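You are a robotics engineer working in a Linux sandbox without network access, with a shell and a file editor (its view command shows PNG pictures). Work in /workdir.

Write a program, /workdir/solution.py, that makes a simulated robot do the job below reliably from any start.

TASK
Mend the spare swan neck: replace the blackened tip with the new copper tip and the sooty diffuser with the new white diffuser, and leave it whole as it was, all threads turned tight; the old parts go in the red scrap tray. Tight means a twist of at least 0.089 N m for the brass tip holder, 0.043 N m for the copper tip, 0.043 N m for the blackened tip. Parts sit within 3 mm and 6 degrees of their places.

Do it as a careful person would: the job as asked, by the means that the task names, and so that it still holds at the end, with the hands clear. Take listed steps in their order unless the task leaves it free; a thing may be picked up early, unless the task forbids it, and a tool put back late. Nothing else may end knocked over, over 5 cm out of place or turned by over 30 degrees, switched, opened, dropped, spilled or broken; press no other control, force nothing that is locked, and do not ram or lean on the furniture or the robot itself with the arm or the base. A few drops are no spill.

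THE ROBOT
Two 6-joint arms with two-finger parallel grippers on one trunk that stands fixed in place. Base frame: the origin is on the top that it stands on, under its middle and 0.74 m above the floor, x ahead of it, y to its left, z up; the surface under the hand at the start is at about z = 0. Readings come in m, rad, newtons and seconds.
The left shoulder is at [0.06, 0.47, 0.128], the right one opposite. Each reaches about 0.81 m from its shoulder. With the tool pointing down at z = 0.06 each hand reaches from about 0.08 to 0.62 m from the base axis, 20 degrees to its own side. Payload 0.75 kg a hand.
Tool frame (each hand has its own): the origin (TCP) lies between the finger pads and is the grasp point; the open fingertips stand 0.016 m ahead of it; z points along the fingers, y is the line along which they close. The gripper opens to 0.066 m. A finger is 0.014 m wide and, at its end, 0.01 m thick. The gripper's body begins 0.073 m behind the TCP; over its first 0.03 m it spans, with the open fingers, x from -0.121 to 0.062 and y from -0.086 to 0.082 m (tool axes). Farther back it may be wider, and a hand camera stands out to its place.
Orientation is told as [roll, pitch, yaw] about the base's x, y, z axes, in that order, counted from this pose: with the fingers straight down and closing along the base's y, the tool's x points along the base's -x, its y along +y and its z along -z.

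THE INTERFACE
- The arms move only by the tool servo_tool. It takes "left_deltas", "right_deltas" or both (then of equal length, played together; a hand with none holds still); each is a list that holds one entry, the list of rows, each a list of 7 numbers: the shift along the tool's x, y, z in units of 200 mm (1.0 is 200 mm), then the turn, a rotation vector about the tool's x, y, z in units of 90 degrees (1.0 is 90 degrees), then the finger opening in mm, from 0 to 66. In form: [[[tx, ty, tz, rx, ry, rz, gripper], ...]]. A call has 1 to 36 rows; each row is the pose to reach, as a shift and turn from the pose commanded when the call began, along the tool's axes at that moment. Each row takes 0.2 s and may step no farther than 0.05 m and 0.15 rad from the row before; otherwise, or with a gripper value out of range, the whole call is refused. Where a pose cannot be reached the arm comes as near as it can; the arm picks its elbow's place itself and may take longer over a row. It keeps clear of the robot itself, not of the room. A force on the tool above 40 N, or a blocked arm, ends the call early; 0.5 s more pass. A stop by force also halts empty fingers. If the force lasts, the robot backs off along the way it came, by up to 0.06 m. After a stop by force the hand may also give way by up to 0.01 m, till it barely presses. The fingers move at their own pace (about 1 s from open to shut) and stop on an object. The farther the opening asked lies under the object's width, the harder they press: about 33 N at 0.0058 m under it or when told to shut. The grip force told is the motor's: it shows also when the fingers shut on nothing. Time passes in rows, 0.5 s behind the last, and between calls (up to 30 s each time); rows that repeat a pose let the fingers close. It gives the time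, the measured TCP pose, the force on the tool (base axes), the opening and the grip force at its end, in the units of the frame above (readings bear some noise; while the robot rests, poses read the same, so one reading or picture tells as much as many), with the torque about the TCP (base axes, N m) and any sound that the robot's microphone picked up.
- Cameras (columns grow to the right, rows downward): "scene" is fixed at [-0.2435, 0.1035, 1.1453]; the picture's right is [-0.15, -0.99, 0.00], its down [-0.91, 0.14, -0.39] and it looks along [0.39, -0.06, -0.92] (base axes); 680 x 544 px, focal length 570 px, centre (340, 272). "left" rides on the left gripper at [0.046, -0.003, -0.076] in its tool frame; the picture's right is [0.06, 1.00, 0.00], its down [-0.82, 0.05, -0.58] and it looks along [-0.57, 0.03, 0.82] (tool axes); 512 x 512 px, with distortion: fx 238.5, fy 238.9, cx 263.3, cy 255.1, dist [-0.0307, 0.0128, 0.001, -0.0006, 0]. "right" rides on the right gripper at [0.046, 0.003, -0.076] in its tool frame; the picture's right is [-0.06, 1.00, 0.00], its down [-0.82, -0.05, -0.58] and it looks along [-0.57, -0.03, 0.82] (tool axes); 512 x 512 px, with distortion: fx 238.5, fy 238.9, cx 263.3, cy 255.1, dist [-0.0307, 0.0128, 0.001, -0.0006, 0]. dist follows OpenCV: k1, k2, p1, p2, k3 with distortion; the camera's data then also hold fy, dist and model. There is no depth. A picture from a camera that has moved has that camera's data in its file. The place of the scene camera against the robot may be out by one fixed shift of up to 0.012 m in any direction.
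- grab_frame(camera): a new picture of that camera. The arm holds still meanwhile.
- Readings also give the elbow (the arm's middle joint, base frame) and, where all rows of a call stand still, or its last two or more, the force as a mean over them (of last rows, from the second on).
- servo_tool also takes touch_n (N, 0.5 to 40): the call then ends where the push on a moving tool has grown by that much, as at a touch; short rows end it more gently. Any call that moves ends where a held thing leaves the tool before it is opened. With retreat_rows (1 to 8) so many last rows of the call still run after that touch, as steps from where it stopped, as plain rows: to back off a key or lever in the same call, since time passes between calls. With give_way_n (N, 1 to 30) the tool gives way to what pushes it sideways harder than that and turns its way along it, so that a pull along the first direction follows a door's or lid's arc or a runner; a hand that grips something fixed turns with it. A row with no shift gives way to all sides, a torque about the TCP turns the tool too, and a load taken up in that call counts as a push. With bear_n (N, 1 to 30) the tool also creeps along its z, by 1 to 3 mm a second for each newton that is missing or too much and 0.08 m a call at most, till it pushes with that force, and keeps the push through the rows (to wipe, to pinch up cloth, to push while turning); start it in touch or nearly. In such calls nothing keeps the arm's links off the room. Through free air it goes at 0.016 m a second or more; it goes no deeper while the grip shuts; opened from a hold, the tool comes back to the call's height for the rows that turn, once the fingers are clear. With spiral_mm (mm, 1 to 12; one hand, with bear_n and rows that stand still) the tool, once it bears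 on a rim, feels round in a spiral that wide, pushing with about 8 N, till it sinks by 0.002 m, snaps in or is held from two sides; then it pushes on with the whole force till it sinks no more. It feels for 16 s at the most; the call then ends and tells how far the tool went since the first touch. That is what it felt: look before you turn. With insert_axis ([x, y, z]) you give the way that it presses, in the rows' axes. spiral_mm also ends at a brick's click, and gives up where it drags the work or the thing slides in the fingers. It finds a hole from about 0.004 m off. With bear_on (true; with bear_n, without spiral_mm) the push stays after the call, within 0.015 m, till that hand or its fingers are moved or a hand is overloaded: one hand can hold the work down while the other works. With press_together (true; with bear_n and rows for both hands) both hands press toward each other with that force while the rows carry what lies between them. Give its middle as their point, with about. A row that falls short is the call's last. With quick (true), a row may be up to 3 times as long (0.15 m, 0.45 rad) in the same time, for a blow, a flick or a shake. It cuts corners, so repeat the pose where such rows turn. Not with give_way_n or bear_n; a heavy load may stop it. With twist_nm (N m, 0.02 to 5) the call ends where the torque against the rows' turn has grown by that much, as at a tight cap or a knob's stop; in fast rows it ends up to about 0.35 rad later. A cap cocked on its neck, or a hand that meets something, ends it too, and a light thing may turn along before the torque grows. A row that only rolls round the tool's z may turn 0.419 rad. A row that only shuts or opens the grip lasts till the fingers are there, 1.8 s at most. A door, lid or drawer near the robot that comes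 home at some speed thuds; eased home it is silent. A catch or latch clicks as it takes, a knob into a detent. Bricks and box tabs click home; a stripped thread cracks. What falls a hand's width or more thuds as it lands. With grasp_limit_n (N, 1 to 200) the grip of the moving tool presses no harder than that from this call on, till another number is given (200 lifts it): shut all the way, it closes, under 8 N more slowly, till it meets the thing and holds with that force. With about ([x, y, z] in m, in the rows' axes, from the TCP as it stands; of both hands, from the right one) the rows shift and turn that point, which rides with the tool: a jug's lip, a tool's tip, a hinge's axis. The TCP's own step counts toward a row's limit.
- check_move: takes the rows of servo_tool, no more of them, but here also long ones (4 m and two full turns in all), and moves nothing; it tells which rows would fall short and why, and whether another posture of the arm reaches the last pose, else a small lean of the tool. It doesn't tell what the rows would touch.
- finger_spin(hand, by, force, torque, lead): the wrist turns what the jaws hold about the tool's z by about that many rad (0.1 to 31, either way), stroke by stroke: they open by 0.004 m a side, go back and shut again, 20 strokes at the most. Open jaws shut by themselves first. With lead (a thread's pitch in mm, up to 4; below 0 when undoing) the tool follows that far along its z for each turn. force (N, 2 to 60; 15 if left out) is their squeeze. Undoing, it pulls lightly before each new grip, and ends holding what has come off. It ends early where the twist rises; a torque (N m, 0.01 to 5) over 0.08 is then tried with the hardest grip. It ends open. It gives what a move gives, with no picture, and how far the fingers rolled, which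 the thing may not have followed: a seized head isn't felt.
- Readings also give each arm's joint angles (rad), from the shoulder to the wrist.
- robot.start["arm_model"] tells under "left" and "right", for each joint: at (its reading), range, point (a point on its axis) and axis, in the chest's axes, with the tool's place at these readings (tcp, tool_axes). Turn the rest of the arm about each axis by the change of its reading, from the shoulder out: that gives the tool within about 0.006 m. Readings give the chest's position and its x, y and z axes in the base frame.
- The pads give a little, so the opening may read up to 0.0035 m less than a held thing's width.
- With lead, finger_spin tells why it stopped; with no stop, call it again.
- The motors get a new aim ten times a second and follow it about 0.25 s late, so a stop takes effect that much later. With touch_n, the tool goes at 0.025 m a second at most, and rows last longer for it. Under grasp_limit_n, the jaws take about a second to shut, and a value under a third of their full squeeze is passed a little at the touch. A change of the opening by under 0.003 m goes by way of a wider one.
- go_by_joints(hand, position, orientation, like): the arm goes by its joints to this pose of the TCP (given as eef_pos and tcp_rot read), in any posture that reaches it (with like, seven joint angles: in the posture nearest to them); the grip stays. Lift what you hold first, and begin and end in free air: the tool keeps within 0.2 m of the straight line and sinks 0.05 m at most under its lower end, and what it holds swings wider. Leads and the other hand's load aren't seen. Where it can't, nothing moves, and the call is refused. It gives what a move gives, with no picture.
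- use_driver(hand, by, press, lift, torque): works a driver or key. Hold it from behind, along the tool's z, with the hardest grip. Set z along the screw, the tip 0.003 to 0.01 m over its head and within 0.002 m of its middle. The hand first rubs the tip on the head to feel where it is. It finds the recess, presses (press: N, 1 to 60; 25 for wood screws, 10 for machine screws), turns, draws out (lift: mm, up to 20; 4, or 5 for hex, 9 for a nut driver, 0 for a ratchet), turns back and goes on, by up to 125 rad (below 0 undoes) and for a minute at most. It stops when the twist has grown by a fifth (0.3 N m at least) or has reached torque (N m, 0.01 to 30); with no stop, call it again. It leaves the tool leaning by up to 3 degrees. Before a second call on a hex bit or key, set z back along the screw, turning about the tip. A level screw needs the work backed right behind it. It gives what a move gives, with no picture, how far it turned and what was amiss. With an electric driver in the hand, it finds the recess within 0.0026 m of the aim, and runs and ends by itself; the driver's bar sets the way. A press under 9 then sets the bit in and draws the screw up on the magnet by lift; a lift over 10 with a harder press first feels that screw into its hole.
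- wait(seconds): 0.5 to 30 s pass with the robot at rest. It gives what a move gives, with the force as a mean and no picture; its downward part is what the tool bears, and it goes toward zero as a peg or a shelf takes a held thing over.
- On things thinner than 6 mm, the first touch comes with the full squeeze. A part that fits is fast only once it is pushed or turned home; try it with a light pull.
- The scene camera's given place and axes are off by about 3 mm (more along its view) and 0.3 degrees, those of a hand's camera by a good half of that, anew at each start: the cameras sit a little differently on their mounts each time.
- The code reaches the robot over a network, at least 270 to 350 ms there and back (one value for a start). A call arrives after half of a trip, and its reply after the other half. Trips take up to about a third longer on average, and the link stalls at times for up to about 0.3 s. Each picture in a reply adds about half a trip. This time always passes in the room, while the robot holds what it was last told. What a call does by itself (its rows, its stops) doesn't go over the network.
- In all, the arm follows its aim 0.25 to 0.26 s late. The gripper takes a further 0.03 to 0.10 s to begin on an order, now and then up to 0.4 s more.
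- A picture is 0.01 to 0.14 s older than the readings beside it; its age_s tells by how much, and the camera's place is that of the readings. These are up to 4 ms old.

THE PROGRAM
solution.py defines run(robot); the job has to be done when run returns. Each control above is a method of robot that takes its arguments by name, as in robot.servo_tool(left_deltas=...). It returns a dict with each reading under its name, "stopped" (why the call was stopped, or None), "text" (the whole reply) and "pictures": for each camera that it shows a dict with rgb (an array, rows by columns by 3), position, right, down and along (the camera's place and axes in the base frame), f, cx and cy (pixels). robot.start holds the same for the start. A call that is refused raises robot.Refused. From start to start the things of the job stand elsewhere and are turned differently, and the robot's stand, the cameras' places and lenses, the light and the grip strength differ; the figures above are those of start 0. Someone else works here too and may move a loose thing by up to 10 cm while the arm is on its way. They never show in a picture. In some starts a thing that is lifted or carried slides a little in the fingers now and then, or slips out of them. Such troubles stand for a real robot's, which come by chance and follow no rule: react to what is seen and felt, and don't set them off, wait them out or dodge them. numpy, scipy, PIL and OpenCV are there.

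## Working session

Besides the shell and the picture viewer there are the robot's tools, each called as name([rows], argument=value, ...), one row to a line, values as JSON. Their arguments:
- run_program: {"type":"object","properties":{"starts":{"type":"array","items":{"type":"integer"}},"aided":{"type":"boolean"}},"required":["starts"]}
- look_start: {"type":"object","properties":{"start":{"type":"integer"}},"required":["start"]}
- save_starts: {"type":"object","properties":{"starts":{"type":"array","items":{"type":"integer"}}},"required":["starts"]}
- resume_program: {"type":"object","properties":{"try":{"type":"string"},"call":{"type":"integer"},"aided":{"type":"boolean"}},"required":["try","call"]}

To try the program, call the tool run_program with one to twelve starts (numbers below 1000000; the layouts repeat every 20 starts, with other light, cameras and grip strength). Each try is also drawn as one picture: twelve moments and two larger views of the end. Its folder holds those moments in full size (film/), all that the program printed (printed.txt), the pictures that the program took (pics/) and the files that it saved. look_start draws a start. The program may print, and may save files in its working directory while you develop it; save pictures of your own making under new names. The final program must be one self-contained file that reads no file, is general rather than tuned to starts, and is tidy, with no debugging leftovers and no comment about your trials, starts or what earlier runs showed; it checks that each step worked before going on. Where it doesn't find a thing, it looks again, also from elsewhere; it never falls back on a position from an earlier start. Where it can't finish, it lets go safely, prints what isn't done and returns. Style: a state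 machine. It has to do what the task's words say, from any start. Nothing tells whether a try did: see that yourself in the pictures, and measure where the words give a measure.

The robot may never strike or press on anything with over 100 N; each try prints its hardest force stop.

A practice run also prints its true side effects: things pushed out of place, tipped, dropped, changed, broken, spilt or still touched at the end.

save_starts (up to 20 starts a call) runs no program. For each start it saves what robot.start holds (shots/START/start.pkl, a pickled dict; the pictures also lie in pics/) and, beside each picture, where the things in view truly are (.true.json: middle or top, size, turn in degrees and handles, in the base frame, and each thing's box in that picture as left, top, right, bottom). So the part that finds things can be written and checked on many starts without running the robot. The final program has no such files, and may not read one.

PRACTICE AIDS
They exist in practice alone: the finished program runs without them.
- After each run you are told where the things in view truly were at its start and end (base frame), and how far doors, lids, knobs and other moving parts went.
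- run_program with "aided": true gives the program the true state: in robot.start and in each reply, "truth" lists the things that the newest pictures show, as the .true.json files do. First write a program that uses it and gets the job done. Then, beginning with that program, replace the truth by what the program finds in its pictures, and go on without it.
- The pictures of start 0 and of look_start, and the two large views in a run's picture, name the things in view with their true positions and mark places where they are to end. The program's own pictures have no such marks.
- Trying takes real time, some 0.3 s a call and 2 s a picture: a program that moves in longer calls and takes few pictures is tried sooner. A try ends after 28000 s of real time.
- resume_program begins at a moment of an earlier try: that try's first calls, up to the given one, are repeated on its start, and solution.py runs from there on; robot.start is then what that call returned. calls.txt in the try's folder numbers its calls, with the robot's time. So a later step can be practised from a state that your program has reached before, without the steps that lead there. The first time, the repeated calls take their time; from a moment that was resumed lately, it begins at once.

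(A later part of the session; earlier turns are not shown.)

```bash
cd /workdir && wc -l src/*.py dev/*.py && cat src/h_job.py
```

```text
    86 src/a_geometry.py
   172 src/b_shapes.py
   248 src/c_view.py
    74 src/d_chain.py
   135 src/e_arm.py
    76 src/f_sight.py
    87 src/g_bench.py
   555 src/h_job.py
   184 dev/arm0.py
   129 dev/arm1.py
    42 dev/base.py
     5 dev/build.py
    23 dev/c2.py
     9 dev/calls.py
     7 dev/ed.py
    44 dev/f1.py
    31 dev/f2.py
    16 dev/f3.py
    26 dev/f4.py
    34 dev/f5.py
    13 dev/f6.py
    29 dev/f7.py
    31 dev/f8.py
    52 dev/f9.py
    78 dev/fit.py
    34 dev/geo.py
    21 dev/kin.py
    27 dev/ld.py
    85 dev/log.py
    27 dev/m1.py
    18 dev/mont.py
    14 dev/plot.py
    33 dev/rp.py
     3 dev/s2.py
  1433 dev/sol.py
    16 dev/t1.py
    14 dev/t10.py
    14 dev/t11.py
     8 dev/t12.py
    12 dev/t13.py
    31 dev/t14.py
    11 dev/t15.py
    18 dev/t2.py
     8 dev/t20.py
    18 dev/t21.py
     9 dev/t22.py
    10 dev/t23.py
    12 dev/t24.py
    10 dev/t25.py
    16 dev/t26.py
     7 dev/t27.py
    10 dev/t28.py
     7 dev/t29.py
    37 dev/t3.py
    10 dev/t30.py
     9 dev/t31.py
     6 dev/t32.py
     8 dev/t33.py
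     8 dev/t34.py
    15 dev/t35.py
    11 dev/t36.py
     9 dev/t37.py
    40 dev/t4.py
    17 dev/t5.py
    38 dev/t6.py
    14 dev/t7.py
    29 dev/t8.py
    16 dev/t9.py
    12 dev/vis.py
    22 dev/x1.py
    16 dev/x2.py
  4429 total
# --------------------------------------------------------------------------------------------- job

TRANSIT = .215  # fingertips and loads travel at this height, over everything that stands on the table
OPEN = .066
PATIENCE = 6  # setbacks that one step may have
LOOKOUTS = [(.16, -.19, 1.3), (.23, -.15, 1.2), (.16, -.27, -1.3), (.25, -.36, .6), (.27, -.5, 0), (.2, -.08, -1.3),
            (.4, -.45, 1.5), (.4, -.45, -1.5), (.15, -.02, 0), (.2, -.6, 1.3)]
PARKING = grid([.27, .24], [-.42, -.45, -.48, -.51, -.54, -.57], [0])
TURNING = np.array([.4, -.5, 0])  # where a fallen part is laid, to be taken at a slant and stood up
SLANT, SLANT_ROLL = .9, -2.


class Job:
    """The state machine. Each state is a method that does one thing, checks it and returns the next state."""

    def __init__(self, robot):
        self.robot, self.arm, self.bench = robot, Arm(robot), Bench()
        self.sight, bench = Sight(self.arm), self.bench
        self.plan = [(bench.shroud, self.park, 'take the shroud off'),
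                     (bench.holder, self.secure, 'tighten the holder, so that it stays when the tip is undone'),
                     (bench.old_tip, self.scrap, 'scrap the blackened tip'),
                     (bench.holder, self.park, 'take the holder off'),
                     (bench.old_diffuser, self.scrap, 'scrap the sooty diffuser'),
                     (bench.new_diffuser, self.mount, 'fit the white diffuser'),
                     (bench.holder, self.mount, 'screw the holder on'),
                     (bench.new_tip, self.mount, 'screw the copper tip in'),
                     (bench.shroud, self.mount, 'push the shroud on')]
        self.part, self.goal, _ = self.plan[0]
        self.setbacks = 0
        self.surveyed = False

    def run(self):
        state = self.survey
        while state:
            try:
                state = state()
            except (Trouble, self.robot.Refused, np.linalg.LinAlgError) as trouble:
                print(f'{state.__name__}: {trouble}')
                if isinstance(trouble, Slipped):
                    self.let_slip()
                self.setbacks += 1
                state = self.recover if self.setbacks <= PATIENCE + 3 else None
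        if self.plan:
            print('Not done:', '; '.join(words for _, _, words in self.plan))

    # ---- moves

    def transit_height(self):
        clear = max(TRANSIT, self.bench.summit() + .015) if self.surveyed else TRANSIT
        return clear + max(.016, self.part.place[2, 3] if self.part.site == HELD else 0)

    def above(self, point, height):
        """The point at this height that is the nearest within easy reach."""
        shoulder = self.arm.chain.shoulder
        outward = (point - shoulder) * [1, 1, 0]
        reach = np.clip(norm(outward), .19, .65 if height < .16 else .5)
        return shoulder * [1, 1, 0] + unit(outward) * reach + UP * height

    def route(self, target):
        """The way to a target: up to the transit height, across and down."""
        arm, height = self.arm, self.transit_height()
        start, end = arm.tool[:3, 3], arm.chain.true_pose(target)[:3, 3]
        if norm((end - start)[:2]) < .02 and abs(target[5] - arm.joints[5]) < .3:
            return [target]
        way = [arm.stance(self.above(start, height), arm.joints[5])] if start[2] < height - .005 else []
        if end[2] < height - .005:
            way.append(arm.stance(self.above(end, height), target[5]))
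        return way + [target]

    def travel(self, target):
        for joints in self.route(target):
            sinks = self.arm.chain.true_pose(joints)[2, 3] < self.arm.tool[2, 3] - .05
            self.arm.glide(joints, .012 if sinks and self.part.site == HELD else .03)

    def room_along(self, targets, opening):
        """The least room that the hand has on a way through these targets."""
        path = targets[:1] + [joints for leg in zip(targets, targets[1:]) for joints in self.arm.line(*leg, .02)]
        return min(self.bench.room(self.arm.chain.true_pose(joints), opening, self.part) for joints in path)

    def lower(self, target, spare=.005):
        """Sinks slowly to a little beyond the target, so that it presses lightly on what it meets.
        Gives how far above the target it stands."""
        arm = self.arm
        arm.glide(arm.offset(target, -UP * spare), .001, touch_n=20)
        return arm.tool[2, 3] - arm.chain.true_pose(target)[2, 3]

    def upright_lean(self):
        """The lean of the fingers at which the held part is upright."""
        return np.arctan2(-self.part.place[0, 2], -self.part.place[2, 2])

    def carrying(self, point, roll, tipped=0.):
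        """The stance that has the held part's foot at a point, upright or tipped by an angle."""
        return self.arm.stance(point, roll, self.upright_lean() + tipped, self.part.place[:3, 3])

    def close(self):
        part, arm = self.part, self.arm
        arm.fingers(0)
        if abs(arm.width - part.width) > .0028:
            raise Trouble(f'the fingers have not closed on the {part.name}')
        arm.least_width = part.width - .004

    def regrip(self, angle):
        self.arm.fingers(self.part.width + .02)
        self.arm.roll(angle, rate=.4)
        self.close()

    def let_go(self, site):
        part, arm = self.part, self.arm
        arm.relax()
        if part.site == HELD:
            part.place = arm.tool @ part.place
        part.site = site
        arm.fingers(part.width + (.011 if site == SCRAPPED else .02))

    def let_slip(self):
        self.arm.least_width = 0.
        if self.part.site == HELD:
            self.part.site, self.part.place = LOST, self.arm.tool @ self.part.place

    def comes_away(self):
        """Pulls lightly at the gripped part, and tells whether it follows."""
        arm = self.arm
        command, start = arm.command, arm.tool[2, 3]
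        arm.glide(arm.offset(arm.joints, UP * .006), .001)
        if arm.tool[2, 3] - start > .004:
            return True
        arm.play([command] * 2)
        return False

    def tighten(self):
        """Turns the gripped part in small steps till it bears its twist. False where the wrist runs out first."""
        arm, part, twists = self.arm, self.part, [0.]
        while arm.joints[5] < 2.8:
            step = 0. if twists[-1] > part.twist else .05 if twists[-1] > .04 else .14
            arm.roll(step, -part.pitch * step / FULL_TURN, rate=.07)
            twists.append(arm.reply['right_wrist_torque'][2])
            if min(twists[-2:]) > part.twist or sum(twists[-10:]) / 10 > .8 * part.twist:
                return True
        return False

    # ---- looks

    def look(self):
        """Takes a picture. A held part is measured in it, and then left out of account."""
        view, part = self.sight.look(), self.part
        if part.site == HELD:
            place, share = locate([view], part.shape, view.tool @ part.place, (.002, 0, .012))
            if share > .4:
                part.place = inv(view.tool) @ place
            view.cover_shape(view.eye(view.tool @ part.place), part.shape)
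        return view

    def look_from(self, point, roll=0., lean=0.):
        self.travel(self.arm.stance(point, roll, lean))
        return self.look()

    def lookouts(self):
        return (self.look_from(np.array([x, y, .27]), roll) for x, y, roll in LOOKOUTS)

    def seek(self, box, rough, views):
        """Finds a box near a place: in these views, or else from the lookouts, whose views are added."""
        reach, tilt = (.13, 0) if self.surveyed else (.22, .1)
        for view in itertools.chain(list(views), self.lookouts()):
            if view not in views:
                views.append(view)
            place = spot_box(view, box, rough * [1, 1, 0], reach, tilt)
            if place is not None:
                return place
        raise Trouble('the neck, the board or the tray is not to be seen')

    def find_neck(self, roll, height):
        """Looks down on the neck from this height, and seeks it anew if its plate is not where it was."""
        bench = self.bench
        for _ in range(3):
            view = self.look_from(bench.neck[:3, 3] * [1, 1, 0] + UP * height, roll)
            plate, share = refit_box(view, PLATE, bench.neck)
            if share > .6:
                bench.neck = plate
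                return view
            bench.neck = self.seek(PLATE, bench.neck[:3, 3], [view])
        raise Trouble('the neck is not to be seen')

    def track_neck(self):
        """Measures the place of the neck's axis from close by."""
        view, bench = self.look(), self.bench
        place, share = locate([view], bench.stack(), bench.neck, (.006, .006, 0))
        plate, plate_share = refit_box(view, PLATE, place)
        if share < .33 or plate_share < .5 or norm((plate - place)[:3, 3]) > .0028:
            raise Trouble('the neck has moved')
        bench.neck = pose(place[:3, 3], plate[:3, :3])

    def shows_on_neck(self):
        """Looks from two sides whether the part is on the neck, and measures its level."""
        part, bench = self.part, self.bench
        views = [self.find_neck(roll, part.entry + part.shape.top + .025) for roll in (1.2, -1.2)]
        middle, half = (part.entry + part.seat) / 2, (part.entry - part.seat) / 2
        place, share = locate(views, part.shape, shifted(bench.neck, UP * middle), (.002, .002, half + .003))
        if share > .45:
            part.level = place[2, 3] - bench.neck[2, 3]
        return share > .45

    def look_at_tray(self):
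        """Finds the tray, and measures how much of its floor is covered."""
        tray = self.bench.tray[:3, 3]
        point = np.array([np.clip(tray[0] + .03, .2, .24), min(tray[1] - .15, .03), .25])
        views = [self.look_from(point, self.arm.azimuth(point) - np.arctan2(*(tray - point)[1::-1]), .6)]
        self.bench.tray = self.seek(TRAY, tray, views)
        return covered_area(views[-1], self.bench.tray)

    def has_reached_tray(self):
        area = self.look_at_tray()
        grown, self.bench.scrap_area = area - self.bench.scrap_area, area
        return grown > .0001

    def candidates(self, part, view, postures):
        """Poses at which a picture seems to show a loose part, the likeliest first."""
        bench = self.bench
        board = spot_box(view, BOARD, bench.board[:3, 3] * [1, 1, 0], .12)
        if board is not None and norm((board - bench.board)[:2, 3]) > .004:
            bench.board = pose(np.r_[board[:2, 3], bench.board[2, 3]], board[:3, :3])
        tiles = bench.tiles()
        found = [result for some in postures for result in scan(view, part.shape, part.colour, tiles, some)]
        return [place for place, share in sorted(found, key=lambda result: -result[1]) if share > .52]

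    def confirm(self, place):
        """Looks closely from two sides whether the part is at this place, and measures its pose."""
        arm, part, views = self.arm, self.part, []
        middle = apply(place, UP * part.shape.top / 2)
        for height in (.14, .19, .24, .28):
            stances = [arm.stance(self.above(middle, height), roll) for roll in (1., -1.)]
            if self.room_along([arm.offset(stances[0], UP * .1), *stances], OPEN) > .01:
                break
        self.travel(stances[0])
        views.append(self.look())
        arm.glide(stances[1])
        views.append(self.look())
        place, share = refine(views, part.shape, place, .008)
        if share > .5:
            part.site, part.place = LOOSE, place
        return share > .5

    def search(self):
        """Searches the table for the part, standing or lying: first round its last place, then everywhere."""
        part, tried = self.part, []
        postures = [np.eye(4)], [part.shape.lying(yaw) for yaw in np.arange(15) * np.pi / 15]
        last = self.above(np.minimum(part.place[:3, 3], [.3, -.05, 0]), .26)
        for view in itertools.chain((self.look_from(last, roll) for roll in (1.2, -1.2)), self.lookouts()):
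            for place in self.candidates(part, view, postures)[:2]:
                if all(norm((place - other)[:3, 3]) > .012 or place[:3, 2] @ other[:3, 2] < .8 for other in tried):
                    tried.append(place)
                    if self.confirm(place):
                        return
        raise Trouble(f'the {part.name} is not to be seen')

    # ---- grips

    def rolls(self, near):
        """Rolls of the hand for gripping the upright part, the nearest first. The holder is taken by its flats."""
        place, rolls = self.bench.place(self.part), span(2.7, .3)
        if self.part is self.bench.holder:
            flat = (self.arm.azimuth(place[:3, 3]) - np.arctan2(place[1, 0], place[0, 0])) % (np.pi / 3)
            rolls = flat + np.arange(-3, 3) * np.pi / 3
        return sorted((roll for roll in rolls if abs(roll) < 2.85), key=lambda roll: abs(roll - near))

    def standing_grips(self):
        """Stances that take the standing part, each with its drawback."""
        part = self.part
        heights = [part.grip, part.grip + .013] if part.shape is TIP else [part.grip]
        for roll, lean, aside, height in grid(self.rolls(0), [0, -.2, -.35], [0, .004, -.004], heights):
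            cost = abs(roll) - 25 * lean + 1500 * abs(aside) + 1000 * (height - part.grip)
            yield cost, self.arm.stance(apply(part.place, UP * height), roll, lean, (aside, 0, 0))

    def lying_grips(self):
        """Stances that take the lying part: at a slant from its top end, or else from above."""
        arm, part, shape = self.arm, self.part, self.part.shape

        def stance(along, heading, lean, bank=0.):
            point = apply(part.place, UP * along) + UP * (.017 - shape.radius + .03 * abs(bank))
            roll = (arm.azimuth(point) - np.arctan2(heading[1], heading[0]) + np.pi) % FULL_TURN - np.pi
            return arm.stance(point, np.clip(roll, -2.95, 2.95), lean, bank=bank)

        if self.goal != self.scrap:
            yield 0, stance(max(part.grip - .005, .026), -part.place[:3, 2], SLANT)
        banks = [0, .25, -.25] if shape is SHROUD else [0]
        for way, share, lean, bank in grid([1, -1], [.5, .25, .65], [0, .3, -.3], banks):
            cost = 5 + 8 * abs(share - .5) + 5 * abs(lean) + 15 * abs(bank)
            yield cost, stance(share * shape.top, way * part.place[:3, 2], lean, bank)

    def choose_grip(self, opening):
        """The best stance for taking the loose part that the arm reaches, and one that hovers over it."""
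        arm, part, options = self.arm, self.part, []
        top = apply(part.place, part.shape.hull)[:, 2].max()
        for cost, grip in self.standing_grips() if is_upright(part.place) else self.lying_grips():
            tool = arm.chain.true_pose(grip)
            room = self.bench.room(tool, opening, part)
            if room > -.005 and abs(grip[3]) < 1.3 and grip[4] > .2 and abs(grip[5]) < 3:
                options.append((cost + (20 - 5000 * room if room < 0 else 0), grip, top + .026 - tool[2, 3]))
        for _, grip, rise in sorted(options, key=lambda option: option[0]):
            hover = arm.offset(grip, UP * rise)
            way = [*self.route(hover), grip]
            if self.room_along(way[-3:], opening) > -.005 and arm.reaches(*way):
                return grip, hover
        raise Trouble(f'the hand cannot get at the {part.name}')

    # ---- states

    def survey(self):
        """Calibrates the arm and finds everything that the job needs."""
        arm, sight, bench = self.arm, self.sight, self.bench
        arm.fingers(.012)
        narrow = next(self.lookouts())
        arm.fingers(OPEN)
        views = [self.look()]
        sight.find_mount([narrow, *views])
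        views = [self.look()]
        neck = self.seek(PLATE, np.array([.2, -.1, 0]), views)
        board = self.seek(BOARD, np.array([.15, -.25, 0]), views)
        for place, height, roll, lean, back in ((neck, .26, 2.3, 0, 0), (neck, .26, 1.2, .3, .07), (neck, .26, 0, 0, 0),
                                                (neck, .26, -2.3, 0, 0), (neck, .26, -1.2, .3, .07),
                                                (neck, .25, 0, .4, .12), (board, .25, 0, -.3, -.07)):
            heading = turn(UP * (arm.azimuth(place[:3, 3]) - roll))[:, 0]
            views.append(self.look_from(self.above(place[:3, 3] - back * heading, height), roll, lean))
        low = .16 if norm((neck - board)[:2, 3]) > .14 else .25
        for roll in (1.5, -1.5):
            arm.glide(arm.stance(self.above(board[:3, 3], low), roll))
            views.append(self.look())
        bench.neck, bench.board = sight.calibrate(views, neck, board)
        bench.leaflet = spot_leaflet(views)
        trays = [spot_box(view, TRAY, np.array([.15, .15, 0]), .15) for view in views]
        trays = [place for place in trays if place is not None] or [self.seek(TRAY, np.array([.15, .15, 0]), [])]
        bench.tray = min(trays, key=lambda place: sum(norm((place - other)[:2, 3]) for other in trays))
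        for part in (bench.new_diffuser, bench.new_tip):
            found = (place for view in views[::-1] for place in self.candidates(part, view, [[np.eye(4)]]))
            part.place = next(found, bench.board)
        self.surveyed, self.setbacks = True, 0
        return self.find

    def find(self):
        """Finds the part whose turn it is."""
        part = self.part
        if self.setbacks > PATIENCE:
            return self.withdraw
        self.arm.fingers(.05)
        if part.site == LOST or part.site == ON_NECK and self.setbacks:
            if self.shows_on_neck():
                part.site = ON_NECK
            elif part.site == LOST and self.goal == self.scrap and self.has_reached_tray():
                part.site = SCRAPPED
                return self.next_step
        if part.site == ON_NECK:
            return self.grip_mounted
        if part.site == LOST or not self.confirm(part.place):
            self.search()
        return self.grip_loose

    def grip_mounted(self):
        arm, part, bench = self.arm, self.part, self.bench
        self.find_neck(0, self.transit_height())
        roll = self.rolls(0 if self.goal == self.secure or not part.pitch else 2.4 if part.shape is TIP else 2.1)[0]
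        arm.fingers(part.width + .022)
        arm.glide(arm.stance(bench.neck[:3, 3] * [1, 1, 0] + UP * (bench.summit() + .022), roll))
        self.track_neck()
        arm.settle(arm.stance(bench.neck[:3, 3] + UP * (part.level + part.grip), roll))
        self.close()
        return self.secure if self.goal == self.secure else self.unscrew if part.pitch else self.lift

    def grip_loose(self):
        arm, part = self.arm, self.part
        opening = part.width + .016
        grip, hover = self.choose_grip(opening)
        arm.fingers(opening)
        self.travel(hover)
        reach = (.004, .004, 0) if is_upright(part.place) else (0, .004, .004)
        place, share = locate([self.look()], part.shape, part.place, reach)
        if share < .4:
            raise Trouble(f'the {part.name} has moved')
        shift, part.place = (place - part.place)[:3, 3], place
        arm.settle(arm.offset(grip, shift), strict=False)
        self.close()
        return self.lift

    def secure(self):
        if not self.tighten():
            raise Trouble('the holder does not get tight')
        self.let_go(ON_NECK)
        return self.next_step

    def unscrew(self):
        arm, part = self.arm, self.part
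        stroke = FULL_TURN * (3 / 4 if part.shape is TIP else 2 / 3)
        rise = part.pitch * stroke / FULL_TURN
        while part.level < part.entry + 3 * part.pitch:
            arm.roll(-stroke, rise)
            part.level += rise
            if part.level > part.entry - .1 * part.pitch and self.comes_away():
                return self.lift
            self.regrip(stroke)
        raise Trouble(f'the {part.name} does not come loose')

    def lift(self):
        """Lifts the gripped part clear, and sees how it sits in the fingers."""
        arm, part, bench = self.arm, self.part, self.bench
        mounted = part.site == ON_NECK
        held = pose([0, 0, part.grip], FINGERS_DOWN) if mounted else inv(arm.tool) @ part.place
        part.site, part.place = HELD, held
        part.place = pose(held[:3, 3] * [1, 0, 1], turn([0, self.upright_lean(), 0]) @ FINGERS_DOWN)
        arm.rise(.014, .002)
        arm.rise(max(bench.summit() + .012 - (arm.tool @ part.place)[2, 3], .005) if mounted else .012)
        self.look()
        return self.deliver

    def deliver(self):
        """A part that is to go on the neck but sits badly in the fingers is first put down and taken anew."""
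        foot = self.part.place[:3, 3]
        askew = abs(self.upright_lean()) > .04 or abs(foot[0]) > .002 or not -.004 < foot[2] - self.part.grip < .007
        return self.park if askew and self.goal == self.mount else self.goal

    def park(self):
        """Stands the held part on a free spot of the table. One that lies across the fingers is laid down
        the right way round to be taken at a slant."""
        arm, part, bench = self.arm, self.part, self.bench
        if abs(self.upright_lean()) > 1:
            tipped = -np.sign(self.upright_lean()) * np.pi / 2
            spot, roll = bench.ground(TURNING[None])[0] + UP * part.shape.radius, SLANT_ROLL + np.pi * (tipped < 0)
        else:
            spots = bench.ground(PARKING)
            spot, roll, tipped = spots[np.minimum(bench.distance(spots), .1).argmax()], 0., 0.
        self.travel(self.carrying(spot + UP * .02, roll, tipped))
        self.look()
        arm.settle(self.carrying(spot + UP * .005, roll, tipped), strict=False)
        self.lower(self.carrying(spot, roll, tipped))
        self.let_go(LOOSE)
        arm.rise(apply(part.place, part.shape.hull)[:, 2].max() + .03 - arm.tool[2, 3])
        if tipped:
            return self.find
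        place, share = locate([self.look()], part.shape, part.place, (.004, .004, 0))
        if share < .4:
            raise Trouble(f'the {part.name} does not stand where it was put')
        part.place = place
        return self.next_step if self.goal == self.park else self.find

    def scrap(self):
        """Lays the held part in the tray."""
        arm, part, bench = self.arm, self.part, self.bench
        bench.scrap_area = self.look_at_tray()
        along = bench.tray[:3, 0] * np.sign(bench.tray[1, 0])
        spot = bench.tray[:3, 3] + along * (.018 if part.shape is TIP else -.02) + UP * .004
        points = np.r_[apply(part.place, part.shape.hull), grid([-.007, .007], [0], [.016])]
        for lean, roll in grid([.5, .35, .65, .2, .8], [0, -.3, -.6]):
            down = arm.stance(spot, roll, lean, apply(part.place, UP * part.shape.top / 3))
            down = arm.offset(down, UP * (spot[2] - apply(arm.chain.true_pose(down), points)[:, 2].min()))
            over = arm.offset(down, UP * .12)
            if self.room_along([arm.joints, over, arm.offset(down, UP * .04)], part.width) > 0 and arm.reaches(over, down):
                break
        else:
            raise Trouble('the tray is out of reach')
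        back = arm.joints
        arm.glide(over)
        view = self.look()
        around = spot + grid(span(.02, .005), span(.02, .005), [0])
        if sample(view.mask(is_red), view.project(view.camera, around)).mean() < .6:
            arm.glide(back)
            raise Trouble('the tray has moved')
        arm.glide(arm.offset(down, UP * .012), .012)
        self.lower(down, .009)
        self.let_go(LOST)
        arm.glide(over)
        arm.glide(back)
        if not self.has_reached_tray():
            raise Trouble(f'the {part.name} does not show in the tray')
        part.site = SCRAPPED
        return self.next_step

    def mount(self):
        """Sets the held part on the neck."""
        arm, part, bench = self.arm, self.part, self.bench
        roll = -2.7 if part.pitch else 0.

        def at(level):
            return self.carrying(bench.neck[:3, 3] + UP * level, roll)

        self.find_neck(roll, self.transit_height())
        for level in [bench.summit() + .012] + [part.entry + .004] * (part is not bench.shroud):
            arm.settle(at(level))
            self.track_neck()
        if self.deliver() != self.mount:
            return self.park
        arm.settle(at(part.entry + .003), .004)
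        part.level = part.entry if part.pitch else part.seat + .02 * (part is bench.shroud)
        if self.lower(at(part.level)) > .003:
            raise Trouble(f'the {part.name} does not go on')
        part.site = ON_NECK
        if part.pitch:
            return self.screw
        if part is bench.shroud:
            arm.glide(at(part.seat - .005), .001, touch_n=35)
        part.level = part.seat
        self.let_go(ON_NECK)
        return self.check

    def screw(self):
        arm, part = self.arm, self.part
        turned = 2.7 - arm.joints[5]
        arm.roll(turned, twist_nm=.12)
        arm.relax()
        if self.comes_away():
            part.site = HELD
            raise Trouble(f'the thread of the {part.name} has not caught')
        while turned < 6.5 * FULL_TURN:
            self.regrip(-np.pi / 3 * np.floor((arm.joints[5] + 2.8) / (np.pi / 3)))
            start = arm.joints[5]
            quick = min(2.7 - start, 3.3 * FULL_TURN - turned)
            ran = quick <= 0 or arm.roll(quick, -part.pitch * quick / FULL_TURN, twist_nm=.12)
            if (not ran or start + quick < 2.69) and self.tighten():
                self.let_go(ON_NECK)
                return self.check
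            turned += arm.joints[5] - start
        raise Trouble(f'the {part.name} does not get tight')

    def check(self):
        """Measures whether the part is home."""
        part = self.part
        if not self.shows_on_neck() or part.level - part.seat > .0017:
            raise Trouble(f'the {part.name} is not home')
        part.level = part.seat
        return self.next_step

    def next_step(self):
        print('Done:', self.plan.pop(0)[2])
        if not self.plan:
            return self.withdraw
        (self.part, self.goal, _), self.setbacks = self.plan[0], 0
        return self.find

    def recover(self):
        """Gets the hand clear and takes the step up again. Every other time, and when giving up, a held
        part is first put down."""
        arm, part = self.arm, self.part
        arm.relax()
        if part.site != HELD:
            arm.fingers(min(max(arm.width, part.width) + .012, OPEN))
        arm.rise(.02, .004)
        if arm.tool[2, 3] < .15:
            arm.glide(arm.offset(arm.joints, self.above(arm.tool[:3, 3], .15) - arm.tool[:3, 3]), .015)
        if part.site == HELD:
            return self.deliver if self.setbacks % 2 and self.setbacks <= PATIENCE else self.park
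        return self.survey if not self.surveyed and self.setbacks <= PATIENCE else self.find

    def withdraw(self):
        self.arm.fingers(.05)
        self.travel(self.arm.stance(np.array([.3, -.4, .28])))


def run(robot):
    Job(robot).run()
```

```bash
cd /workdir && cat src/a_geometry.py src/b_shapes.py src/c_view.py
```

```text
"""Mend the spare swan neck: a new diffuser and a new tip go in, the old ones into the scrap tray.

The right arm does all the work. It first calibrates itself on the neck's base plate and the spares
board, finds every part by fitting its outline to the hand camera's pictures, and then runs through
the states of `Job`. Lengths are in metres, angles in radians, poses are 4 x 4 matrices.
"""
import itertools

import cv2
import numpy as np
from scipy.spatial.transform import Rotation

# ---------------------------------------------------------------------------------------- geometry

inv = np.linalg.inv
norm = np.linalg.norm
UP = np.array([0., 0., 1.])
FINGERS_DOWN = np.diag([-1., 1., -1.])


def pose(position=(0, 0, 0), rotation=None):
    matrix = np.eye(4)
    matrix[:3, 3] = position
    if rotation is not None:
        matrix[:3, :3] = rotation
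    return matrix


def turn(vector):
    return cv2.Rodrigues(np.array(vector, float))[0]


def turn_between(start, end):
    """The rotation vector, in the outer axes, that takes one orientation to another."""
    return Rotation.from_matrix(end[:3, :3] @ start[:3, :3].T).as_rotvec()


def nudge(six):
    return pose(six[:3], turn(six[3:]))


def on_table(x, y, yaw=0.):
    return pose([x, y, 0], turn(UP * yaw))


def shifted(matrix, shift):
    return pose(matrix[:3, 3] + shift, matrix[:3, :3])


def apply(matrix, points):
    return np.asarray(points) @ matrix[:3, :3].T + matrix[:3, 3]


def unit(vectors):
    return vectors / (norm(vectors, axis=-1, keepdims=True) + 1e-12)


def is_upright(place):
    return place[2, 2] > .9


def squared_up(axes):
    left, _, right = np.linalg.svd(np.array(axes, float).T)
    return left @ right


def grid(*axes):
    return np.stack(np.meshgrid(*axes, indexing='ij'), -1).reshape(-1, len(axes))


def span(half, step):
    return np.arange(-round(half / step), round(half / step) + 1) * step


def robust_fit(residuals, start, spread, mean=0., rounds=5, scale=.4):
    """Gauss-Newton with Cauchy weights on pixel residuals and a Gaussian prior on the unknowns."""
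    x, spread = np.array(start, float), np.array(spread, float)
    for _ in range(rounds):
        errors = residuals(x)
        slopes = np.stack([residuals(x + step * 1e-4) - errors for step in np.diag(spread)], 1) * 1e4
        weights = 1 / (1 + (errors / scale) ** 2)
        normal = slopes.T @ (slopes * weights[:, None]) + np.eye(len(x))
        x -= spread * np.linalg.solve(normal, slopes.T @ (errors * weights) + (x - mean) / spread)
    return x


# ------------------------------------------------------------------------------------------ shapes
# A shape tells the edges that an eye at a given place sees: points, tangents and outward directions.
# `tint` is the mix of red, green and blue that rises from the shape to its surroundings, if one does.


class Box:
    def __init__(self, low, high, tint=None, colour=None):
        self.low, self.high, self.tint, self.colour = np.array(low), np.array(high), tint, colour
        self.middle = np.r_[(self.low + self.high)[:2] / 2, self.high[2]]

    def distance(self, points):
        return np.maximum(self.low - points, points - self.high).max(-1)

    def edges(self, eye):
        found = []
        for along in range(3):
            a, b = (along + 1) % 3, (along + 2) % 3
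            for sign_a, sign_b in grid([-1, 1], [-1, 1]):
                outward = np.eye(3)[a] * sign_a + np.eye(3)[b] * sign_b
                corner = np.where(outward > 0, self.high, self.low)
                facing = (eye - corner) * outward > 0
                if facing[a] != facing[b]:
                    steps = np.arange(.003, (self.high - self.low)[along] - .002, .0025)[:, None]
                    tangent = np.eye(3)[along]
                    found.append(np.broadcast_arrays(corner + steps * tangent, tangent, outward))
        return np.concatenate(found, 1)


class Lathe:
    """A turned shape about z. `profile` lists (radius, height) in mm, up the outside and down the
    bore; `rims` are the corners that show as edges and `walls` the stretches whose outline does."""
    tint = None

    def __init__(self, profile, rims, walls):
        self.profile, self.rims, self.walls = np.array(profile) / 1000, rims, walls
        self.radius, self.top = self.profile.max(0)
        self.bounds = Box([-self.radius, -self.radius, 0], [self.radius, self.radius, self.top])
        self.hull = np.r_[self.hoop(1, 0), self.hoop(1, self.top)]
        self.body = np.r_[self.hoop(.6, .4 * self.top), self.hoop(.75, .9 * self.top)]

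    def hoop(self, share, height):
        angles = np.linspace(0, 2 * np.pi, 12, endpoint=False)
        return share * self.radius * np.stack([np.cos(angles), np.sin(angles), 0 * angles], 1) + height * UP

    def flanks(self, eye):
        """Points that show just beside the shape, to its left and right."""
        side, height = grid([-1, 1], [.1, .3, .5, .7, .9]).T[..., None]
        return side * unit(np.cross(UP, eye)) * (self.radius + .005) + height * self.top * UP

    def lying(self, yaw):
        """Its pose on its side, with its middle over the origin and its top toward `yaw`."""
        return pose(UP * self.radius, turn(UP * yaw)) @ pose([-self.top / 2, 0, 0], turn([0, np.pi / 2, 0]))

    def edges(self, eye):
        found = []
        for radius, height in self.profile[list(self.rims)]:
            angles = np.linspace(0, 2 * np.pi, int(max(12, radius / .0002)), endpoint=False)
            radial = np.stack([np.cos(angles), np.sin(angles), 0 * angles], 1)
            found.append([radius * radial + height * UP, np.cross(UP, radial), radial])
        for wall in self.walls:
            (r0, z0), (r1, z1) = self.profile[wall:wall + 2]
            taper = (r1 - r0) / (z1 - z0)
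            cosine = (r0 + taper * (eye[2] - z0)) / max(norm(eye[:2]), 1e-6)
            for side in (-1, 1) if abs(cosine) < .9 else ():
                angle = np.arctan2(eye[1], eye[0]) + side * np.arccos(cosine)
                radial = np.array([np.cos(angle), np.sin(angle), 0])
                tangent = taper * radial + UP
                steps = np.arange(.001, z1 - z0, .002)[:, None]
                found.append(np.broadcast_arrays(r0 * radial + z0 * UP + steps * tangent, tangent, radial))
        found = np.concatenate(found, 1)
        return found[:, ~self.hides(found[0], eye)]

    def hides(self, points, eye, margin=-.0001):
        """Whether the line of sight to each point passes through the shape's material."""
        sight = points[:, None] + unit(eye - points)[:, None] * np.geomspace(.001, .2, 40)[:, None]
        radius, height = norm(sight[..., :2], axis=-1) - margin, sight[..., 2]
        inside = np.zeros(radius.shape, bool)
        for (r0, z0), (r1, z1) in zip(self.profile, np.roll(self.profile, -1, 0)):
            if z0 != z1:
                crossed = (height > z0) != (height > z1)
                inside ^= crossed & (radius < r0 + (height - z0) * (r1 - r0) / (z1 - z0))
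        return inside.any(1)


class Stack:
    """Turned shapes on one axis, each with the height of its foot."""
    tint = None

    def __init__(self, *layers):
        self.layers = layers
        self.top = max(shape.top + height for shape, height in layers)

    def edges(self, eye):
        found = []
        for shape, height in self.layers:
            edges = shape.edges(eye - UP * height)
            edges[0] += UP * height
            hidden = np.zeros(edges.shape[1], bool)
            for other, level in self.layers:
                if other is not shape:
                    hidden |= other.hides(edges[0] - UP * level, eye - UP * level)
            found.append(edges[:, ~hidden])
        return np.concatenate(found, 1)


class Fingers:
    """The outline of both fingers as the hand camera sees it, in the tool frame."""
    tint = (1, 1, 1)
    corners = np.array([[15.6, 18.4, -18.], [9.45, 0., 17.25], [-.77, -.12, 16.95], [-17.7, 4.6, -29.25]]) / 1000

    def __init__(self, opening):
        self.sides = [(self.corners + [0, opening / 2, 0]) * [1, sign, 1] for sign in (-1, 1)]

    def edges(self, eye):
        found = []
        for side, sign in zip(self.sides, (-1, 1)):
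            outwards = [[1, 0, 1], [0, -sign, 0], [0, -sign, 0]]
            for start, end, outward, count in zip(side, side[1:], outwards, (16, 8, 16)):
                steps = np.linspace(.15, .85, count)[:, None]
                found.append(np.broadcast_arrays(start + steps * (end - start), end - start, outward))
        return np.concatenate(found, 1)


def is_blue(red, green, blue):
    return (blue > 1.3 * red) & (blue > 1.13 * green) & (blue > .17)


def is_wood(red, green, blue):
    return (red > 1.3 * blue) & (green > 1.15 * blue) & (green > .72 * red) & (red > .15)


def is_red(red, green, blue):
    return (red > 2 * green) & (green < 1.3 * blue) & (red > .2)


def is_copper(red, green, blue):
    return (red > 1.28 * green) & (green > 1.1 * blue) & (red > .18)


def is_brass(red, green, blue):
    return (red > 1.1 * green) & (green > 1.5 * blue)


def is_dark(red, green, blue):
    return red + green + blue < 1.35


def is_white(red, green, blue):
    return (red < 1.15 * blue) & (green > 1.06)


def is_warm(red, green, blue):
    return (red > 1.03 * blue) & (red < 1.2 * blue) & (green > .35)


PLATE = Box([-.095, -.055, .004], [.055, .055, .0195], (2, 0, -1), is_blue)
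BOARD = Box([-.0606, -.0407, .003], [.0606, .0407, .019], (-1, 0, 1.7), is_wood)
TRAY = Box([-.063, -.0485, .001], [.063, .0485, .028], (-.7, 1, 0), is_red)
ABOVE_PLATE = np.r_[grid([-.075, -.0625, -.05], [-.012, 0, .012], [.04, .055]),
                    grid([-.03, -.015], [0], [.045]), grid([0], [0], np.arange(.08, .15, .01))]

CLAMP = Box([-.11, -.028, 0], [-.035, .028, .062])
TUBE = Box([-.045, -.014, 0], [.014, .014, .128])
LEAFLET = Box([0, -.212, -.05], [.3, .212, .3])

NECK = Lathe([(13.3, 103.5), (13.8, 111.5), (10.5, 112), (10.6, 128.3), (4, 128.3), (3.9, 149), (3.2, 150), (0, 150),
              (0, 103.5)], rims=(0, 1, 2, 3, 6), walls=(0, 2, 4))
DIFFUSER = Lathe([(9.9, 0), (9.85, 16), (4.6, 15.8), (4.6, 0)], rims=(0, 1, 2), walls=(0,))
HOLDER = Lathe([(7, 0), (7, 8), (8, 8), (8, 18), (7, 18), (6.75, 26.2), (3.5, 25.7), (3.5, 0)],
               rims=(0, 5, 6), walls=(0, 4))
TIP = Lathe([(3, 0), (3, 6), (5, 6), (4.85, 25), (3.2, 30), (0, 30), (0, 0)], rims=(0, 2, 4), walls=(0, 2, 3))
SHROUD = Lathe([(13.8, 0), (14, 59), (11.1, 84), (8.5, 84), (11, 59), (11, 0)], rims=(0, 2, 3), walls=(0, 1))
# ---------------------------------------------------------------------------------------- pictures


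def sample(image, pixels):
    flat = np.asarray(pixels, np.float32).reshape(-1, 2)
    padded = np.resize(flat, (-(-len(flat) // 1024), 1024, 2))
    values = cv2.remap(image, padded, None, cv2.INTER_LINEAR)
    return values.reshape(-1, *image.shape[2:])[:len(flat)].reshape(pixels.shape[:-1] + image.shape[2:])


def camera_pose(picture):
    return pose(picture['position'], squared_up([picture['right'], picture['down'], picture['along']]))


def table_colour(colours):
    """The table is the coolest of the bright, plain surfaces in a picture."""
    bright = colours[colours.sum(1) >= np.percentile(colours.sum(1), 65)]
    plain = bright[bright.max(1) < np.minimum(1.35 * bright.min(1), 253)]
    plain = plain if len(plain) else bright
    warmth = plain[:, 0] / plain[:, 2]
    return np.median(plain[warmth < np.percentile(warmth, 20) + .02], 0)


class View:
    """One picture. Its methods take `eye`, the camera's pose in the frame of what is looked at."""

    def __init__(self, picture, joints, opening):
        self.joints, self.fingers = joints, Fingers(opening)
        self.tool = self.camera = None
        self.focal = np.array([picture['f'], picture.get('fy', picture['f'])])
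        self.centre = np.array([picture['cx'], picture['cy']])
        self.lens = np.array(picture.get('dist', np.zeros(5)), float)
        rgb = picture['rgb'].astype(np.float32) + 2
        smooth = cv2.GaussianBlur(rgb, (0, 0), .9)
        table = table_colour(cv2.resize(rgb, None, fx=.125, fy=.125, interpolation=cv2.INTER_AREA).reshape(-1, 3))
        self.rgb, self.smooth = rgb / table, smooth / table
        self.clear = np.zeros(rgb.shape[:2], np.float32)
        self.clear[4:-4, 4:-4] = 1

    def eye(self, place):
        return inv(place) @ self.camera

    def cover(self, corners):
        """Leaves a polygon of the picture out of account."""
        covered = cv2.fillPoly(np.zeros(self.clear.shape, np.uint8), [corners.round().astype(np.int32)], 1)
        self.clear[cv2.dilate(covered, np.ones((7, 7))) > 0] = 0

    def cover_fingers(self, mount):
        for side, sign in zip(self.fingers.sides, (-1, 1)):
            outer, tip, heel, inner = self.project(mount, side)
            far = [self.centre[0] + sign * 2000, 900]
            self.cover(np.array([4 * outer - 3 * tip, tip, heel, 4 * inner - 3 * heel, far]))

    def cover_shape(self, eye, shape):
        pixels = self.project(eye, shape.hull)
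        self.cover(cv2.convexHull(np.float32(pixels))[:, 0])

    def mask(self, colour):
        return colour(*np.moveaxis(self.smooth, -1, 0)).astype(np.float32) * self.clear

    def project(self, eye, points):
        local = (points - eye[:3, 3]) @ eye[:3, :3]
        x, y = np.moveaxis(local[..., :2] / np.maximum(local[..., 2:], 1e-3), -1, 0).clip(-2, 2)
        k1, k2, p1, p2, k3 = self.lens
        r = x * x + y * y
        bulge = 1 + r * (k1 + r * (k2 + r * k3))
        bent = [x * bulge + 2 * p1 * x * y + p2 * (r + 2 * x * x),
                y * bulge + 2 * p2 * x * y + p1 * (r + 2 * y * y)]
        return np.stack(bent, -1) * self.focal + self.centre

    def outline(self, eye, shape):
        """The shape's edge points with their pixels and their outward normals in the picture."""
        points, tangents, outward = shape.edges(eye[:3, 3])
        pixels = self.project(eye, points)
        normals = unit(self.project(eye, points + 1e-4 * unit(tangents)) - pixels)[:, ::-1] * [1, -1]
        outward = self.project(eye, points + 1e-4 * outward) - pixels
        return points, pixels, normals * np.where((normals * outward).sum(1) < 0, -1, 1)[:, None]

    def step(self, inner, outer, tint):
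        """How strongly two colours differ, in the way that this tint asks for."""
        if tint is None:
            return norm(outer - inner, axis=-1) / (norm(outer + inner, axis=-1) / 2 + .3)
        return (outer - inner) @ unit(np.array(tint, np.float32))

    def support(self, eye, shape, shifts, width=1.3):
        """For each shift of the shape, how well its edges lie on edges of the picture (0 to 1)."""
        points, _, normals = self.outline(eye, shape)
        some = slice(None, None, len(points) // 90 + 1)
        pixels = self.project(eye, points[some] + shifts[:, None])
        inner, outer = (sample(self.smooth, pixels + normals[some] * side) for side in (-width, width))
        strength = self.step(inner, outer, shape.tint).clip(0)
        strength = strength / (strength + .12)
        if isinstance(shape, Fingers):
            return strength.mean(1)
        seen = sample(self.clear, pixels)
        return (strength * seen).sum(1) / np.maximum(seen.sum(1), .6 * seen.shape[1])

    def match(self, eye, shape, reach):
        """Pairs the shape's edge points with the nearest strong edges within `reach` pixels."""
        points, pixels, normals = self.outline(eye, shape)
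        offsets = span(reach + 2.5, .5)
        lines = sample(self.rgb, pixels[:, None] + normals[:, None] * offsets[:, None])
        rises = self.step(lines[:, 3:-7], lines[:, 7:-3], shape.tint)
        best = (rises * (1 - .3 * (offsets[5:-5] / reach) ** 2)).argmax(1)
        rows = np.arange(len(points))
        window = lines[rows[:, None], best[:, None] + np.arange(1, 10)]
        contrast = window[:, 6] - window[:, 2] if shape.tint is None else np.array([shape.tint])
        slope = (np.diff(window, axis=1) * contrast[:, None]).sum(2).clip(0) ** 2
        offset = offsets[best + 5] + slope @ np.arange(-1.75, 2, .5) / (slope.sum(1) + 1e-12)
        found = pixels + normals * offset[:, None]
        seen = (sample(self.clear, pixels) > .9) | isinstance(shape, Fingers)
        good = seen & (rises[rows, best] > .05)
        return Match(self, points[good], found[good], normals[good], max(seen.sum(), len(points) / 2, 1))


class Match:
    """Edge points of a shape, paired with edges in a picture."""

    def __init__(self, view, points, pixels, normals, sought):
        self.view, self.points, self.pixels, self.normals, self.sought = view, points, pixels, normals, sought

    def errors(self, eye):
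        return ((self.view.project(eye, self.points) - self.pixels) * self.normals).sum(1)

    def share(self, eye):
        """The share of the sought edge points that lie on an edge."""
        return (abs(self.errors(eye)) < .8).sum() / self.sought


def fit(views, shape, place, spread, reaches=(3, 2, 1.5), start=np.zeros(6)):
    """Moves a shape, by about `spread` at most, till its outline fits. Gives its pose and its matches."""
    x = start
    for reach in reaches:
        matches = [view.match(view.eye(place @ nudge(x)), shape, reach) for view in views]
        x = robust_fit(lambda y: np.concatenate([match.errors(match.view.eye(place @ nudge(y))) for match in matches]),
                       x, np.add(spread, 1e-6), rounds=3, scale=reach / 5)
    return place @ nudge(x), matches


def locate(views, shape, place, reach, tilt=0.):
    """Searches a box round a place for a shape. Gives its pose and the share of its edges that show there."""
    nearest = min(norm(view.eye(place)[:3, 3] - shape.top * UP) for view in views)
    pixel = nearest / views[0].focal[0]
    shifts = grid(*[span(half, 1.3 * pixel * size) for half, size in zip(reach, (1, 1, 1.5))])
    scores = np.concatenate([sum(view.support(view.eye(place), shape, some) for view in views)
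                             for some in np.array_split(shifts, len(shifts) // 2000 + 1)])
    spread = np.r_[np.divide(reach, 2), tilt, tilt, 0]
    place, matches = fit(views, shape, place, spread, start=np.r_[shifts[scores.argmax()], 0, 0, 0])
    return place, np.mean([match.share(match.view.eye(place)) for match in matches])


def scan(view, shape, colour, tiles, postures):
    """Searches a picture for a part in any of these postures. `tiles` are patches of points that it may
    rest on. Gives the likeliest poses, each with its share of edges."""
    mask, candidates = view.mask(colour), []
    middles = tiles[:, tiles.shape[1] // 2]
    seen = norm(middles - view.camera[:3, 3], axis=1) < .42
    for (tile, middle), posture in itertools.product(zip(tiles[seen], middles[seen]), postures):
        place = shifted(posture, middle)
        eye, shifts = view.eye(place), (tile - middle) @ place[:3, :3]
        inside, beside = (sample(mask, view.project(eye, shifts[:, None] + points)).mean(1)
                          for points in (shape.body, shape.flanks(eye[:3, 3])))
        likely = inside - .8 * beside > .35
        if likely.any():
            scores = (inside - .8 * beside)[likely] * view.support(eye, shape, shifts[likely])
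            candidates.append((scores.max(), place @ pose(shifts[likely][scores.argmax()])))
    candidates.sort(key=lambda candidate: -candidate[0])
    return [refine([view], shape, place, .003) for _, place in candidates[:5]]


def refine(views, shape, place, reach):
    """Locates a loose part near a place. One that lies is tried both ways round."""
    depth = .006 if len(views) > 1 else .001
    if is_upright(place):
        return locate(views, shape, place, (reach, reach, depth), tilt=.03)
    ways = place, place @ pose(UP * shape.top, turn([np.pi, 0, 0]))
    found = [locate(views, shape, way, (depth, reach, max(reach, shape.top / 5)), tilt=.1) for way in ways]
    return max(found, key=lambda result: result[1])


def box_candidates(view, box, around, reach, count=3):
    """The likeliest poses of a box on the table within `reach` of a place, from its colour."""
    cell, rim = .004, 27
    steps = span(reach + rim * cell, cell)
    cells = (grid(steps, steps, [box.middle[2]]) + around).reshape(len(steps), -1, 3)
    coloured = sample(view.mask(box.colour), view.project(view.camera, cells))
    cells = cells[rim:-rim, rim:-rim]
    offsets, half = grid(*[span(rim * cell, cell)] * 2, [0]), (box.high - box.low) / 2
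    yaws, scores = np.radians(np.arange(0, 180, 6)), []
    for yaw in yaws:
        beyond = (abs(offsets @ turn(UP * yaw)) - half)[:, :2].max(1).reshape(2 * rim + 1, -1)
        inside, border = beyond < 0, (beyond > .003) & (beyond < .015)
        kernel = np.float32(inside / inside.sum() - border / border.sum())
        scores.append(cv2.matchTemplate(coloured, kernel, cv2.TM_CCORR))
    scores, found = np.array(scores), []
    while len(found) < count and scores.max() > .3:
        yaw, row, column = np.unravel_index(scores.argmax(), scores.shape)
        found.append(pose(cells[row, column], turn(UP * yaws[yaw])) @ pose(-box.middle))
        scores[:, norm(cells - cells[row, column], axis=-1) < .06] = 0
    return found


def half_turned(box, place):
    return place @ pose(2 * box.middle * [1, 1, 0], turn(UP * np.pi))


def spot_box(view, box, around, reach, tilt=0.):
    """The pose of a box in one picture, or None. `tilt` allows for a camera whose pose is only roughly known."""
    best, most = None, .5
    for place in box_candidates(view, box, around, reach):
        place, (match,) = fit([view], box, place, [.02, .02, tilt / 8, tilt, tilt, .2], (7, 5, 3, 2))
        if match.share(view.eye(place)) > most:
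            best, most = place, match.share(view.eye(place))
    if box is PLATE and best is not None:
        blue = view.mask(is_blue)
        ways = best, half_turned(box, best)
        return min(ways, key=lambda way: sample(blue, view.project(view.eye(way), ABOVE_PLATE)).mean())
    return best


def refit_box(view, box, place):
    """Follows a box that has shifted a little at most. Gives its pose and the share of its edges that show."""
    place, (match,) = fit([view], box, place, [.002, .002, 0, 0, 0, .1], (5, 3, 2))
    return place, match.share(view.eye(place))


def covered_area(view, tray):
    """How much of the tray's inside does not look red, in square metres."""
    cell = .001
    pixels = view.project(view.eye(tray), grid(span(.055, cell), span(.04, cell), [.016]))
    return (sample(view.clear, pixels) - sample(view.mask(is_red), pixels)).sum() * cell ** 2


def spot_leaflet(views):
    """The pose of the leaflet, which leans back behind the work, from where its cream paper ends."""
    foot, side = span(.2, .025), np.arange(.01, .1, .015)
    inside, outside = (np.r_[grid([0], foot, [margin]), grid([0], [margin - .212, .212 - margin], side)]
                       for margin in (.006, -.006))
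    shifts, found = grid(np.arange(.25, .45, .005), span(.12, .008) - .06, [0]), []
    masks = [(view, view.mask(is_warm)) for view in views]
    for yaw in span(.35, .035):
        rotation = turn(UP * yaw) @ turn([0, .56, 0])
        scores = sum(sign * sample(mask, view.project(view.camera, shifts[:, None] + points @ rotation.T)).mean(1)
                     for view, mask in masks for points, sign in ((inside, 1), (outside, -1)))
        found.append((scores.max(), pose(shifts[scores.argmax()], rotation)))
    return max(found, key=lambda result: result[0])[1]
```

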